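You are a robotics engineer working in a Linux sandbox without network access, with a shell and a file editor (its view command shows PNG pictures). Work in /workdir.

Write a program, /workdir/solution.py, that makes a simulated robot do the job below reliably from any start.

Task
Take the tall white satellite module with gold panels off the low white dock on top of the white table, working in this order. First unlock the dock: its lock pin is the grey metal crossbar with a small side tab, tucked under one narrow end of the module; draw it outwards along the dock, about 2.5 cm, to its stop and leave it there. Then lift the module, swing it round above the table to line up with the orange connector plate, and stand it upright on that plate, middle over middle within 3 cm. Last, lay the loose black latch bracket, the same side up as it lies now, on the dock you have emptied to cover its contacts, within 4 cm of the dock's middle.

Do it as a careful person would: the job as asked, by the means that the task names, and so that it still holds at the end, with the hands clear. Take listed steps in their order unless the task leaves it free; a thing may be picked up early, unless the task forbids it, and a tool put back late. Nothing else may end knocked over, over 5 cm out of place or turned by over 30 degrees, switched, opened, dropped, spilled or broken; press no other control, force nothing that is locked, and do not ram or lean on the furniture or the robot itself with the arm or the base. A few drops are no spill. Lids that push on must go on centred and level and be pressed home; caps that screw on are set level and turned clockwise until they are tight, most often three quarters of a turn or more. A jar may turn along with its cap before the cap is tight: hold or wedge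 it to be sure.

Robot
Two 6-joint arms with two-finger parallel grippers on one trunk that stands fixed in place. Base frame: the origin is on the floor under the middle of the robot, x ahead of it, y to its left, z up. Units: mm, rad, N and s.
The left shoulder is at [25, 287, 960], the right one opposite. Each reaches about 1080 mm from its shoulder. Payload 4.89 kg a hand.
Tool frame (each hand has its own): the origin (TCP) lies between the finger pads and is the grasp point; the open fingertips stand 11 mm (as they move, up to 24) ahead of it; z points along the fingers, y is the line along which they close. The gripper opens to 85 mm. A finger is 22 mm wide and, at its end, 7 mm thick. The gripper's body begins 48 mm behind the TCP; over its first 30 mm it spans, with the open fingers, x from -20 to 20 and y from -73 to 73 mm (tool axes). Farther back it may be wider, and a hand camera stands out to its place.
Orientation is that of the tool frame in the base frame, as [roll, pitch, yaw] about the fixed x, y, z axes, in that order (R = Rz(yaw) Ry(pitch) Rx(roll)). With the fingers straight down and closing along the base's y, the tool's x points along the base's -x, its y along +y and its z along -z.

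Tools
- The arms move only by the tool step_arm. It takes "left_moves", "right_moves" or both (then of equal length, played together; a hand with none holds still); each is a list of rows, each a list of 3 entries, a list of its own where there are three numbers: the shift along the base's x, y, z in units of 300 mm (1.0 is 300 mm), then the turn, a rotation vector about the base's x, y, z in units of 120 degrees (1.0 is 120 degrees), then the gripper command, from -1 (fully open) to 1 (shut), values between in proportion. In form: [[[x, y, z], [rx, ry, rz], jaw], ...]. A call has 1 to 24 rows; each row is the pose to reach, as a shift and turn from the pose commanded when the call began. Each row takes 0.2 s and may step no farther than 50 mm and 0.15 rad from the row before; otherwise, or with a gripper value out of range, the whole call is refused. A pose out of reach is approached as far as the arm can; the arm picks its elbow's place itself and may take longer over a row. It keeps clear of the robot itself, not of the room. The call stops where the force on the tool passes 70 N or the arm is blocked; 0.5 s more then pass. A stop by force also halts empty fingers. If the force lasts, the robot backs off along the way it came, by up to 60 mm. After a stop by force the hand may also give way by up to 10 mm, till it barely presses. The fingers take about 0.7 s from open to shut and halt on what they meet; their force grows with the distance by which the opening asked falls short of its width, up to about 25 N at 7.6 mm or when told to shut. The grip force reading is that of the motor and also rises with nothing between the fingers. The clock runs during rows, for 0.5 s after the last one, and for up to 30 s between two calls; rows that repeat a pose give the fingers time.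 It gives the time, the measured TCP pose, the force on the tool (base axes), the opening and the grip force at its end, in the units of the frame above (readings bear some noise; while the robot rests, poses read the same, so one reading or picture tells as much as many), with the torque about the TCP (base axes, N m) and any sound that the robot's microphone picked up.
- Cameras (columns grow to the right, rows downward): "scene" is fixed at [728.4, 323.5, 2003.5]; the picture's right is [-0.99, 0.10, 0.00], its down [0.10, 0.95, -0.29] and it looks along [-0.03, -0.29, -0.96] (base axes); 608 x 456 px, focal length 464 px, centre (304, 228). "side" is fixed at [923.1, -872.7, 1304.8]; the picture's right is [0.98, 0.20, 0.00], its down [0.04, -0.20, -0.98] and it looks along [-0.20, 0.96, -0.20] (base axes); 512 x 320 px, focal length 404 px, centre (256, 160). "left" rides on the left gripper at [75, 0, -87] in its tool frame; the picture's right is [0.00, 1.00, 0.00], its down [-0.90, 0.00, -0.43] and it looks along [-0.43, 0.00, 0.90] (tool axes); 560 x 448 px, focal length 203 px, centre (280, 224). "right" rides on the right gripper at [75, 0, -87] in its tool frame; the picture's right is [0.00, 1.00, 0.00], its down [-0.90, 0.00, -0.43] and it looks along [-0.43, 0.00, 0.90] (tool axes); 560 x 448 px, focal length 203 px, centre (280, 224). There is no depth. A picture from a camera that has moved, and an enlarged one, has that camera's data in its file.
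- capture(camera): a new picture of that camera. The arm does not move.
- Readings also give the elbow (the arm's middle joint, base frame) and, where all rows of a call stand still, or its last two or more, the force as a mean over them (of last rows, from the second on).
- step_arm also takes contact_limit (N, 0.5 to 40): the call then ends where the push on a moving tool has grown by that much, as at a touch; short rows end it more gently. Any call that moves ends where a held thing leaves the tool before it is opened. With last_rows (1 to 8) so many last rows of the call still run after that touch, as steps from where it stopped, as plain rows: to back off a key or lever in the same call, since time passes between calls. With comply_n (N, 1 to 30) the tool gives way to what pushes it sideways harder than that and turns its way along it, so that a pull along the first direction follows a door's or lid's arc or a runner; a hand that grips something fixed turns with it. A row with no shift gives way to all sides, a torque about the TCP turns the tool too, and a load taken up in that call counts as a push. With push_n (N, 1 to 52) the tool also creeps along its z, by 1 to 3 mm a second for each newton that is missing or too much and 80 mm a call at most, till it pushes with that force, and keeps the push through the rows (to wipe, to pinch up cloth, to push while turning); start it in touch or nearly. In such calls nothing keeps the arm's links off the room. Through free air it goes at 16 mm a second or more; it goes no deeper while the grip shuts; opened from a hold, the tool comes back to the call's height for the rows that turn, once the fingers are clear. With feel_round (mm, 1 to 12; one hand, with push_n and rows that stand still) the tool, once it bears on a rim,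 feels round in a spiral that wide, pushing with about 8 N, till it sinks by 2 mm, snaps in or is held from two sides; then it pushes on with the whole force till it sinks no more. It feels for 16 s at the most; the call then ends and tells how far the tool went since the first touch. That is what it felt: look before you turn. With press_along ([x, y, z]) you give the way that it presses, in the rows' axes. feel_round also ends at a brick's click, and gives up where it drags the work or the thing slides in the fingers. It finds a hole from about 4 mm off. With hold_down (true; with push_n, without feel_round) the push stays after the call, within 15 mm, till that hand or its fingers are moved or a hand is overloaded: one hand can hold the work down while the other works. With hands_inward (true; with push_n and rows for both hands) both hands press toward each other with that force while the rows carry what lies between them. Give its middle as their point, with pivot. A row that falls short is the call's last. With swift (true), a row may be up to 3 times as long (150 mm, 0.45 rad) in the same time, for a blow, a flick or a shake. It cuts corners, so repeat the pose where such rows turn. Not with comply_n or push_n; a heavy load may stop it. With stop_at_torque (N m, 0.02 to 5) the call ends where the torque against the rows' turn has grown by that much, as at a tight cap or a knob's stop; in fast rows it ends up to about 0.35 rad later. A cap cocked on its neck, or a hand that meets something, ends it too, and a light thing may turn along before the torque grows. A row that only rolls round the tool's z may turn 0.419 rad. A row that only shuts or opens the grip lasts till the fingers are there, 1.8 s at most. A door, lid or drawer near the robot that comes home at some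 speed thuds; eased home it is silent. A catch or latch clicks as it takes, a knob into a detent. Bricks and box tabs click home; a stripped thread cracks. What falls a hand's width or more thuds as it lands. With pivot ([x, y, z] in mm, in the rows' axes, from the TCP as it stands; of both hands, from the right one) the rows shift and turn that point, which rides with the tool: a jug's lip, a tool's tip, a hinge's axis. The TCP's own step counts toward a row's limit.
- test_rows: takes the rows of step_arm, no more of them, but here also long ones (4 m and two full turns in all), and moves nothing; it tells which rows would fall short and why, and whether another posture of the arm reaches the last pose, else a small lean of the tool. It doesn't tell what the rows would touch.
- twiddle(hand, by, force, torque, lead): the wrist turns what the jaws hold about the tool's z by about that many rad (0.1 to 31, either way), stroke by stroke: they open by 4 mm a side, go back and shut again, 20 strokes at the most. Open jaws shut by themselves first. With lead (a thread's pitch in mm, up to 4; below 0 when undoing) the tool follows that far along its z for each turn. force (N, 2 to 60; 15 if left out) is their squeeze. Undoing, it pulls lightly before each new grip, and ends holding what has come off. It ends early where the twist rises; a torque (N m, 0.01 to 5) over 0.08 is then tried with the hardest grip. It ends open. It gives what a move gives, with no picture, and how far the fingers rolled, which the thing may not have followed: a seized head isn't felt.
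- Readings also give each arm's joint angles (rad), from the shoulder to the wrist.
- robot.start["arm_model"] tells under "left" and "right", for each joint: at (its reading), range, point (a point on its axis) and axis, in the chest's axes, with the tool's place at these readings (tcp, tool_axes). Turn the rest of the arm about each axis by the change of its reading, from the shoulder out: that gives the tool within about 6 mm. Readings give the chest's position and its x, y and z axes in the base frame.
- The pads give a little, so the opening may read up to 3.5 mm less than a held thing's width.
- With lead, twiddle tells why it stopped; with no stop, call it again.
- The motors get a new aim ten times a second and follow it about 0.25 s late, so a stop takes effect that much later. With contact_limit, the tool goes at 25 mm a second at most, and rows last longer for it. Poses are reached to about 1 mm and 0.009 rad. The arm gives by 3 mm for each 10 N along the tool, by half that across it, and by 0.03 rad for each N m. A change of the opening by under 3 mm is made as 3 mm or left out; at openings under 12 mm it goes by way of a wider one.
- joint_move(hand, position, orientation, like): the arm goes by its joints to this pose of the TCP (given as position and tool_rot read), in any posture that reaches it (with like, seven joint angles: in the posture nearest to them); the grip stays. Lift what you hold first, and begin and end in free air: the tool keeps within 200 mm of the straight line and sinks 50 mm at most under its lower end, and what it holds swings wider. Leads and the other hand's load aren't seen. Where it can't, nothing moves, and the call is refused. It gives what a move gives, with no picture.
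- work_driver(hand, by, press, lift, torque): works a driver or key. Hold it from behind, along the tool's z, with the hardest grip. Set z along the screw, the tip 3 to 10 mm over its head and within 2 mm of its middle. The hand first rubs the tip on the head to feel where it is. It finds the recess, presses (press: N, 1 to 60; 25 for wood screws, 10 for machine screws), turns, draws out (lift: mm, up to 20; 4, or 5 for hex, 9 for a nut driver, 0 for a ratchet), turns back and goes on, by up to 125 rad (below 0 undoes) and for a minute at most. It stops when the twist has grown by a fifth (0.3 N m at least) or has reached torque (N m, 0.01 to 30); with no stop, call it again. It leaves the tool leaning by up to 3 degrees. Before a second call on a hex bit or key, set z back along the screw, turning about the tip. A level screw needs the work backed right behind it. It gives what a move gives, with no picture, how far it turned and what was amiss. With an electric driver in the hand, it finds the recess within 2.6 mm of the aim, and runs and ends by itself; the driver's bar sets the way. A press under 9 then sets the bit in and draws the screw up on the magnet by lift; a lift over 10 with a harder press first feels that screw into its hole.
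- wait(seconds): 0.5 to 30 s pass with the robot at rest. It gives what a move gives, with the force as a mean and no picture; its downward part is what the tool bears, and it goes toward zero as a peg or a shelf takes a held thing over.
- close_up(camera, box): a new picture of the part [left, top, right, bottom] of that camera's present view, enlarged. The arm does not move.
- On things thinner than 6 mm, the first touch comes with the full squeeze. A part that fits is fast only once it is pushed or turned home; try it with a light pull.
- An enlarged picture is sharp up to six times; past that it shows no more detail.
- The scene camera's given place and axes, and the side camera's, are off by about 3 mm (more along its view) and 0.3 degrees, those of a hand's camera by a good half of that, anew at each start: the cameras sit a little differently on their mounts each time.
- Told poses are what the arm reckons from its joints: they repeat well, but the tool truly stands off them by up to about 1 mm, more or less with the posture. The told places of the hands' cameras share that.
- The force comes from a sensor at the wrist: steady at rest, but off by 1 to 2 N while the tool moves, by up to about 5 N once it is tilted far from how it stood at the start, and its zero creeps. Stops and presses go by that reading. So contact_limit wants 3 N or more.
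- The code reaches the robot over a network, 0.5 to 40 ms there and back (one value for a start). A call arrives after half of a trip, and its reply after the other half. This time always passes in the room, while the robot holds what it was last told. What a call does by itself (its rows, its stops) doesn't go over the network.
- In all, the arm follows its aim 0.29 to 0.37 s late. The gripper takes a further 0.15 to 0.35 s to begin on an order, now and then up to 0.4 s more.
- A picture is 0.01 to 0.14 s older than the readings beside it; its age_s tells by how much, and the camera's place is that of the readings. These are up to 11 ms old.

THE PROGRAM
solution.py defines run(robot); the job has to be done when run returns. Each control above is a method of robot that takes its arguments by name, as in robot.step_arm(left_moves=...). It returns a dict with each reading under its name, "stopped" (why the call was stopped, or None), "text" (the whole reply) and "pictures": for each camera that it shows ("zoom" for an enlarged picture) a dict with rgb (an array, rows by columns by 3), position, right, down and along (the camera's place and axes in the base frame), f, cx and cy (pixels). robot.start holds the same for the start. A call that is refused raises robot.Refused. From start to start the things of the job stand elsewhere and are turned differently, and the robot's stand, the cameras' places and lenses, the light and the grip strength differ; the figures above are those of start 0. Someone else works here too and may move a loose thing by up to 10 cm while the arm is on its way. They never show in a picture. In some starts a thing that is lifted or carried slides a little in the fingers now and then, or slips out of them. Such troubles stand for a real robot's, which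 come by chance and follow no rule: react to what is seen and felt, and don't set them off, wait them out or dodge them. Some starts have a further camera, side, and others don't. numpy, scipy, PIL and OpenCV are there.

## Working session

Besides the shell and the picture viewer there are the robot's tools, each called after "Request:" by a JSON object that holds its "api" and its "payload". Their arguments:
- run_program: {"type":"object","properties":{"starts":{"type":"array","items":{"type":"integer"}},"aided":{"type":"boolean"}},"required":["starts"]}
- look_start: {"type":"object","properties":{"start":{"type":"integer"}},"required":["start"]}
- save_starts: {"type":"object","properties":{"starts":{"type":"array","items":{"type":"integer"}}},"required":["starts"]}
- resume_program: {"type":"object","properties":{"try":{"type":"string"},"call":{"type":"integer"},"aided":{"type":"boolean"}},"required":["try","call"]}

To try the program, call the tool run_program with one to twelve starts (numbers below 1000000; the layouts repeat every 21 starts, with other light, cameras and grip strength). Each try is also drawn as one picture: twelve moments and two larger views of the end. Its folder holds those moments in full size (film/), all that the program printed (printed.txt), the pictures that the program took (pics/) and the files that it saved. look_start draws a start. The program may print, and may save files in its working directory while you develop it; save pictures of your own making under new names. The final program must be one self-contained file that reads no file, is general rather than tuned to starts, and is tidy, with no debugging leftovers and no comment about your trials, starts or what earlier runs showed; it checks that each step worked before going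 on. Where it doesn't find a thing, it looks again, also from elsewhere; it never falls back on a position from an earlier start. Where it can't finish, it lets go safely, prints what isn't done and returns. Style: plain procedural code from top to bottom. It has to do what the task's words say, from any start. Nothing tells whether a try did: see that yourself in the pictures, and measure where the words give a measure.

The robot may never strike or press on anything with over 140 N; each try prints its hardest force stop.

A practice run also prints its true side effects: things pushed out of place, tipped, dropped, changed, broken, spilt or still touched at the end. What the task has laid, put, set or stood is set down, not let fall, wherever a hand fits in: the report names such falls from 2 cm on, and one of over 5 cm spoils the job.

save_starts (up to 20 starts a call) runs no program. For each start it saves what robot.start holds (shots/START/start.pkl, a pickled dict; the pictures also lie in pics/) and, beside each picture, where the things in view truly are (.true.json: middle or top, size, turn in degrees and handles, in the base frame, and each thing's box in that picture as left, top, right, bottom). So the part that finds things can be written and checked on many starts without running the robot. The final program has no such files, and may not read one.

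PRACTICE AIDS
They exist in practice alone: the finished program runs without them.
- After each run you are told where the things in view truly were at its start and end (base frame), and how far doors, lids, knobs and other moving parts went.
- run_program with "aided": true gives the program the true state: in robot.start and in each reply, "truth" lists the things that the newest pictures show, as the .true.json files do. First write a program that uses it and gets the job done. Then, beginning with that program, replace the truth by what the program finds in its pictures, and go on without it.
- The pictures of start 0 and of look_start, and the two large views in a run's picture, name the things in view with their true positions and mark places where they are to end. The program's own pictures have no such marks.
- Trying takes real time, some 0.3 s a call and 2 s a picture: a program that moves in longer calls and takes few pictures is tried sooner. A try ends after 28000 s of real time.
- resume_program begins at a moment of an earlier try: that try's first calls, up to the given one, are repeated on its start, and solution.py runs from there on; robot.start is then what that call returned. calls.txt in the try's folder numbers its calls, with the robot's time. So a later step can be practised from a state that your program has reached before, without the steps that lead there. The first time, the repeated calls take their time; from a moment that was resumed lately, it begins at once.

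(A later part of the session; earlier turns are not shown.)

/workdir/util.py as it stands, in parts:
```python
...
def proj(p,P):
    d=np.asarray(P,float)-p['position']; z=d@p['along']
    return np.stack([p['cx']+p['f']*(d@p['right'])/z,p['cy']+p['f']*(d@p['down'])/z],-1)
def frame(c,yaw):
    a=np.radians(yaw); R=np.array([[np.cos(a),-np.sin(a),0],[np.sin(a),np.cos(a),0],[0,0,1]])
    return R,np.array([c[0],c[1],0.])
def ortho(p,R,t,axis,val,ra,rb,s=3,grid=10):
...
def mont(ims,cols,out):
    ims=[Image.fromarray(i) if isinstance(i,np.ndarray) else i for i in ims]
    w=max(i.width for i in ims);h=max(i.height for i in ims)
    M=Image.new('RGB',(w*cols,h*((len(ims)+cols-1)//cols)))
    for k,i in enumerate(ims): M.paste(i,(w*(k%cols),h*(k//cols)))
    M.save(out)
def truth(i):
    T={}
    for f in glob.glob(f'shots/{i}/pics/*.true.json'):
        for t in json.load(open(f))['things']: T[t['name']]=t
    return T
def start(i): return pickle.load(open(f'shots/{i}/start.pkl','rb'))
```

```bash
cd /workdir; python3 - <<'E'
from util import *
ims=[]
for i in (3,5,15,16,13,0,102,108):
    s=start(i);T=truth(i);D=T['corner dock']
    R,t=frame(D['centre'],D['yaw'])
    ims.append(ortho(s['pictures']['scene'],R,t,2,920,(-750,350),(-550,350),0.45,grid=100))
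mont(ims,4,'v/a.png')
import glob,os
for i in sorted(int(os.path.basename(p)) for p in glob.glob('shots/*')):
    s=start(i);T=truth(i);p=s['pictures']['scene']
    def col(n,a):
        R,t=frame(T[n]['centre'],T[n]['yaw']); u,v=proj(p,R@np.array(a)+t).astype(int); return p['rgb'][v-1:v+2,u-1:u+2].mean((0,1)).astype(int).tolist()
    if i%3==0: print(i,'side' in s['pictures'],'gold',col('satellite module',(30,22,1205)),'orange',col('spare connector plate',(0,0,947)),'black',col('small latch bracket',(35,5,928)),'table',col('small latch bracket',(0,75,920)))
print(sum('side' in start(i)['pictures'] for i in range(100,120)))
E
```

```text
0 True gold [112, 102, 59] orange [174, 93, 73] black [20, 21, 22] table [145, 155, 165]
3 True gold [141, 117, 66] orange [231, 107, 73] black [25, 24, 25] table [199, 196, 203]
6 True gold [130, 108, 55] orange [212, 87, 44] black [21, 20, 20] table [171, 170, 171]
9 True gold [135, 117, 67] orange [209, 88, 51] black [24, 25, 25] table [177, 181, 185]
12 True gold [136, 117, 63] orange [211, 91, 55] black [21, 21, 22] table [144, 147, 154]
15 True gold [160, 129, 68] orange [254, 127, 87] black [27, 25, 23] table [205, 195, 188]
18 True gold [157, 129, 70] orange [250, 103, 53] black [29, 27, 27] table [206, 201, 199]
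102 True gold [95, 86, 51] orange [165, 74, 47] black [16, 17, 20] table [142, 151, 164]
105 True gold [120, 99, 50] orange [199, 80, 41] black [22, 21, 19] table [180, 177, 174]
108 True gold [110, 91, 49] orange [181, 79, 52] black [18, 18, 18] table [161, 159, 158]
111 True gold [153, 130, 71] orange [235, 102, 60] black [20, 20, 19] table [171, 168, 171]
114 True gold [150, 130, 72] orange [221, 115, 87] black [26, 26, 27] table [178, 183, 189]
117 True gold [165, 140, 77] orange [236, 96, 53] black [33, 31, 30] table [172, 174, 181]
20
```

View /workdir/v/a.png

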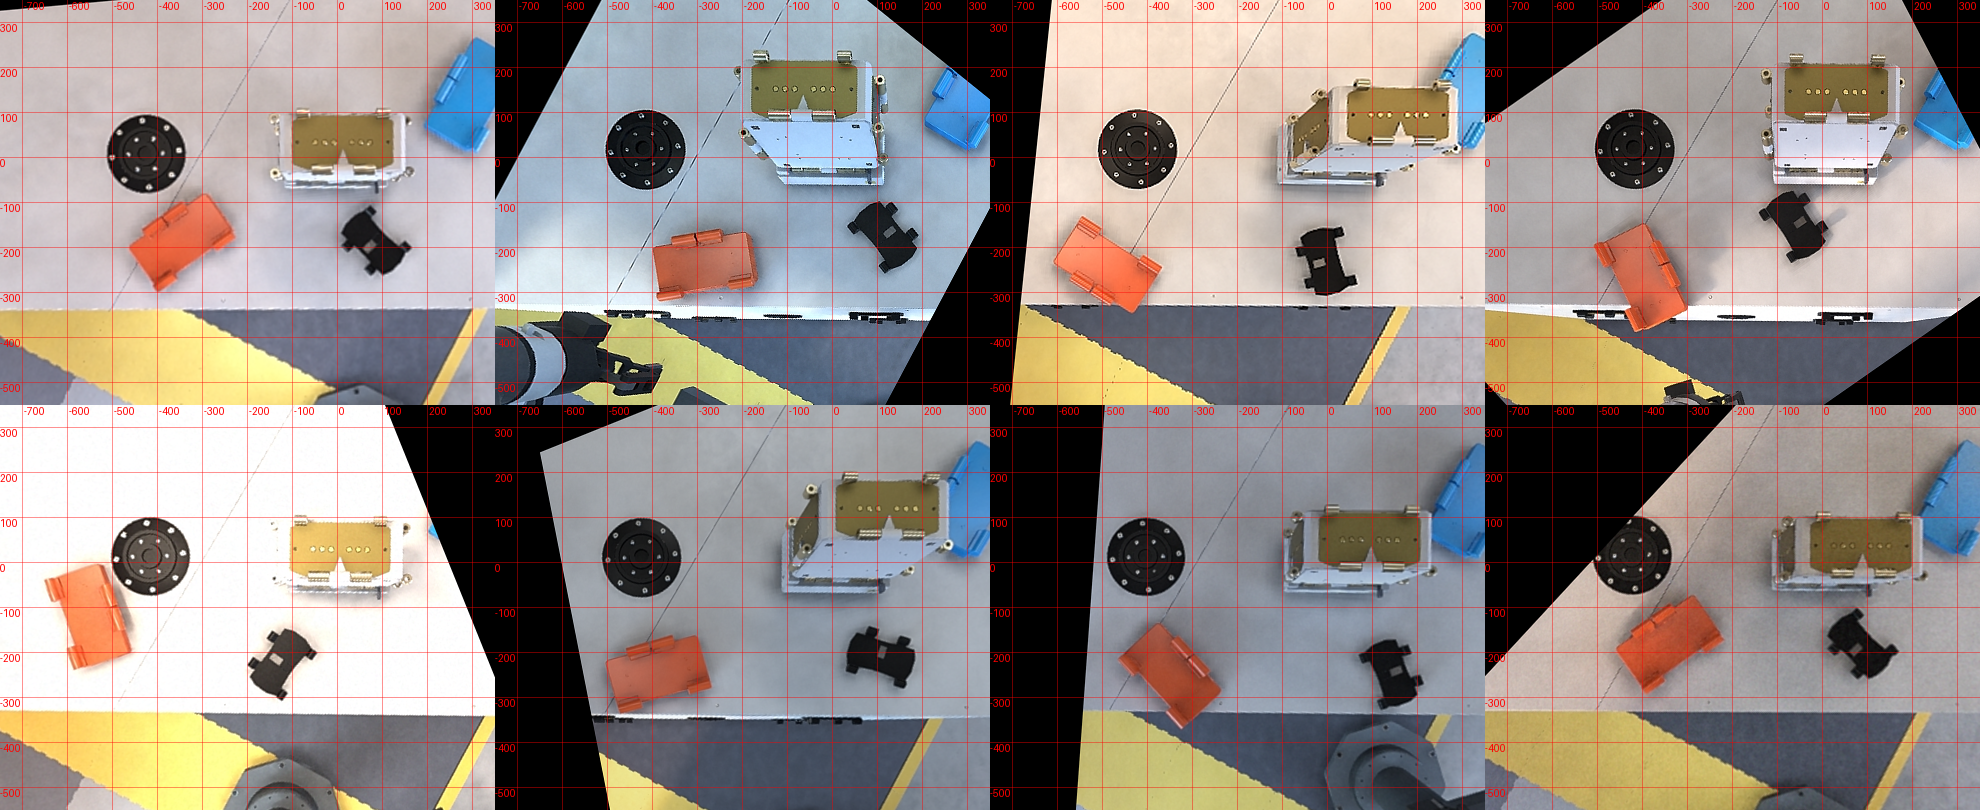

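```bash
cd /workdir; ls; nproc; free -g; cat util.py; cat lib.py; cat mm.py
```

```text
__pycache__
e1.py
e2.py
e3.py
e4.py
e5.py
e6.py
e7.py
e8.py
e9.py
kin.py
lib.py
mm.py
mont.py
pics
reach.py
runs
shots
solution.py
start0
summ.py
util.py
v
2
               total        used        free      shared  buff/cache   available
Mem:               3           0           3           0           0           3
Swap:              0           0           0
import json,pickle,numpy as np,cv2,glob
from PIL import Image,ImageDraw
def loadpic(f):
    f=f.replace('.png','').replace('.json','')
    j=json.load(open(f+'.json')); p={k:(np.array(v,float) if isinstance(v,list) else v) for k,v in j.items()}
    p['rgb']=np.array(Image.open(f+'.png').convert('RGB')); return p
def proj(p,P):
    d=np.asarray(P,float)-p['position']; z=d@p['along']
    return np.stack([p['cx']+p['f']*(d@p['right'])/z,p['cy']+p['f']*(d@p['down'])/z],-1)
def frame(c,yaw):
    a=np.radians(yaw); R=np.array([[np.cos(a),-np.sin(a),0],[np.sin(a),np.cos(a),0],[0,0,1]])
    return R,np.array([c[0],c[1],0.])
def ortho(p,R,t,axis,val,ra,rb,s=3,grid=10):
    # plane local axis=val; horizontal coordinate a, vertical b (up)
    a=np.arange(ra[0],ra[1],1/s); b=np.arange(rb[1],rb[0],-1/s)
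    A,B=np.meshgrid(a,b); V=np.full_like(A,val)
    L=np.stack({2:[A,B,V],1:[A,V,B],0:[V,A,B]}[axis],-1)
    uv=(proj(p,L@R.T+t)-0.5).astype(np.float32)
    im=cv2.remap(p['rgb'],uv[...,0],uv[...,1],cv2.INTER_CUBIC)
    I=Image.fromarray(im); D=ImageDraw.Draw(I,'RGBA')
    if grid:
      for x in range(int(np.ceil(ra[0]/grid))*grid,int(ra[1]),grid):
        D.line([((x-ra[0])*s,0),((x-ra[0])*s,I.height)],fill=(255,0,0,110 if x%50==0 else 35))
        if x%20==0: D.text(((x-ra[0])*s+1,0),str(x),fill=(255,0,0))
      for y in range(int(np.ceil(rb[0]/grid))*grid,int(rb[1]),grid):
        D.line([(0,(rb[1]-y)*s),(I.width,(rb[1]-y)*s)],fill=(255,0,0,110 if y%50==0 else 35))
        if y%20==0: D.text((0,(rb[1]-y)*s),str(y),fill=(255,0,0))
    return I
def mont(ims,cols,out):
    ims=[Image.fromarray(i) if isinstance(i,np.ndarray) else i for i in ims]
    w=max(i.width for i in ims);h=max(i.height for i in ims)
    M=Image.new('RGB',(w*cols,h*((len(ims)+cols-1)//cols)))
    for k,i in enumerate(ims): M.paste(i,(w*(k%cols),h*(k//cols)))
    M.save(out)
def truth(i):
    T={}
    for f in glob.glob(f'shots/{i}/pics/*.true.json'):
        for t in json.load(open(f))['things']: T[t['name']]=t
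    return T
def start(i): return pickle.load(open(f'shots/{i}/start.pkl','rb'))
import numpy as np, cv2, pickle
from scipy.spatial.transform import Rotation as Ro
Z=np.array([0,0,1.])
S={}
def unit(v): v=np.asarray(v,float); return v/np.linalg.norm(v)
def rot(v): return Ro.from_rotvec(v).as_matrix()
def rz(a): return rot(Z*a)
def rvec(R): return Ro.from_matrix(R).as_rotvec()
def axes(z,x):
    z=unit(z); x=unit(np.asarray(x,float)-z*(z@x)); return np.column_stack([x,np.cross(z,x),z])
def wrap(a): return (a+np.pi)%(2*np.pi)-np.pi
LIM=np.array([[-2.967,2.967],[-1.658,1.954],[0.035,2.862],[-1.152,4.764],[-2.967,2.967],[-3.054,3.054]])
def ik(hand,p,R,flip=1):
    """joint angles (6) and link points; None if out of reach"""
    m=np.array([1,-1. if hand=='left' else 1,1]); p=p*m; z=R[:,2]*m; x=R[:,0]*m
    B=np.array([60,-420,960.]); W=p-242*z-B
    rho=np.hypot(W[0],W[1])
    if rho<140: return None
    q1=np.arctan2(W[1],W[0])-np.arcsin(134/rho)
    er=np.array([np.cos(q1),np.sin(q1),0]); el=np.array([-er[1],er[0],0])
    c=np.cross(z,el); n=np.linalg.norm(c)
    if n<1e-3: return None
    a=flip*c/n; q5=flip*np.arctan2(n,z@el)
    V=W-100*a; r,h=V@er,V[2]; d=np.hypot(r,h)
    ce=(d*d-425**2-392**2)/(2*425*392)
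    if abs(ce)>1: return None
    q3=np.arccos(ce); q2=np.arctan2(r,h)-np.arctan2(392*np.sin(q3),425+392*ce)
    th=np.arctan2(-a[2],a@er); q4=(q2+q3-th+1.3)%(2*np.pi)-1.3
    q6=np.arctan2(np.cross(-a,x)@z,-a@x)
    E=B+425*(np.sin(q2)*er+np.cos(q2)*Z)
    pts=np.array([B+138*el,E+138*el,E+7*el,B+V-127*el,B+V,B+W,p])*m
    return np.array([q1,q2,q3,q4,q5,q6]),pts,d
def note(o):
    S['o']=o; return o
def pose(h):
    o=S['o']; return np.array(o[h+'_position']),Ro.from_euler('xyz',o[h+'_tool_rot']).as_matrix()
def init(robot):
    S['r']=robot; S['o']=robot.start
    S['cmd']={h:pose(h) for h in('left','right')}; S['jaw']={h:1-2*min(85,robot.start[h+'_opening'])/85 for h in('left','right')}
def jw(mm): return float(np.clip(1-2*mm/85,-1,1))
def show(tag,h):
    o=S['o']; print(tag,'t',o['clock'],'stop',o['stopped'],'p',o[h+'_position'],'err',(pose(h)[0]-S['cmd'][h][0]).round(1),rvec(pose(h)[1]@S['cmd'][h][1].T).round(3),'F',o[h+'_contact_force'],'T',o[h+'_torque'],'open',o[h+'_opening'],o[h+'_finger_force'])
def go(h,p=None,R=None,jaw=None,step=45,turn=.14,hold=0,free=False,**kw):
    if free:
        p=S['cmd'][h][0] if p is None else p; R=S['cmd'][h][1] if R is None else R; S['cmd'][h]=pose(h)
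    p0,R0=S['cmd'][h]; p=p0 if p is None else np.asarray(p,float); R=R0 if R is None else R
    if jaw is not None: S['jaw'][h]=jw(jaw)
    w=rvec(R@R0.T); n=max(1,int(np.ceil(max(np.linalg.norm(p-p0)/step,np.linalg.norm(w)/turn))))
    P=[(p0+(p-p0)*k/n,rot(w*k/n)@R0) for k in range(1,n+1)]+[(p,R)]*hold
    while P:
        part,P=P[:24],P[24:]; p0,R0=S['cmd'][h]
        rows=[[list((a-p0)/300),list(rvec(b@R0.T)/np.radians(120)),S['jaw'][h]] for a,b in part]
        o=note(S['r'].step_arm(**{h+'_moves':rows},**kw)); S['cmd'][h]=part[-1]
        odd=[l for l in o['text'].split('\n') if not l.startswith(('clock','left','right','chest'))]
        if odd: print('   TEXT',odd)
        if o['stopped']: S['cmd'][h]=pose(h); break
    return o
def snap(cam,c=None,r=None):
    if c is None: return S['r'].capture(camera=cam)['pictures'][cam]
    if cam in('left','right'):
        p,R=pose(cam); q=dict(position=p+R@[75,0,-87],right=R[:,1],down=R@[-.902,0,-.432],along=R@[-.432,0,.902],f=203.2,cx=280,cy=224)
    else:
        if cam not in S: S[cam]=S['r'].start['pictures'].get(cam) or snap(cam)
        q=S[cam]
    d=np.array(c)-q['position']; z=d@q['along']
    u=q['cx']+q['f']*(d@q['right'])/z; v=q['cy']+q['f']*(d@q['down'])/z; s=q['f']*r/z; k=q['cy']/q['cx']
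    s=min(s,q['cx']-1); u=np.clip(u,s,2*q['cx']-s); v=np.clip(v,s*k,2*q['cy']-s*k)
    return S['r'].close_up(camera=cam,box=[int(u-s),int(v-s*k),int(u+s),int(v+s*k)])['pictures']['zoom']

def tru(name):
    o=S['r'].capture(camera='scene'); return {t['name']:t for t in o['truth']}.get(name)
import sys,numpy as np
from PIL import Image,ImageDraw
# mm.py out cols scale files...
out,cols,sc=sys.argv[1],int(sys.argv[2]),float(sys.argv[3])
ims=[Image.open(f).convert('RGB') for f in sys.argv[4:]]
ims=[i.resize((int(i.width*sc),int(i.height*sc)),Image.LANCZOS) for i in ims]
for i,f in zip(ims,sys.argv[4:]): ImageDraw.Draw(i).text((3,3),'/'.join(f.split('/')[-3:]),fill=(255,0,0))
w=max(i.width for i in ims);h=max(i.height for i in ims)
M=Image.new('RGB',(w*cols,h*((len(ims)+cols-1)//cols)))
for k,i in enumerate(ims): M.paste(i,(w*(k%cols),h*(k//cols)))
M.save(out)
```

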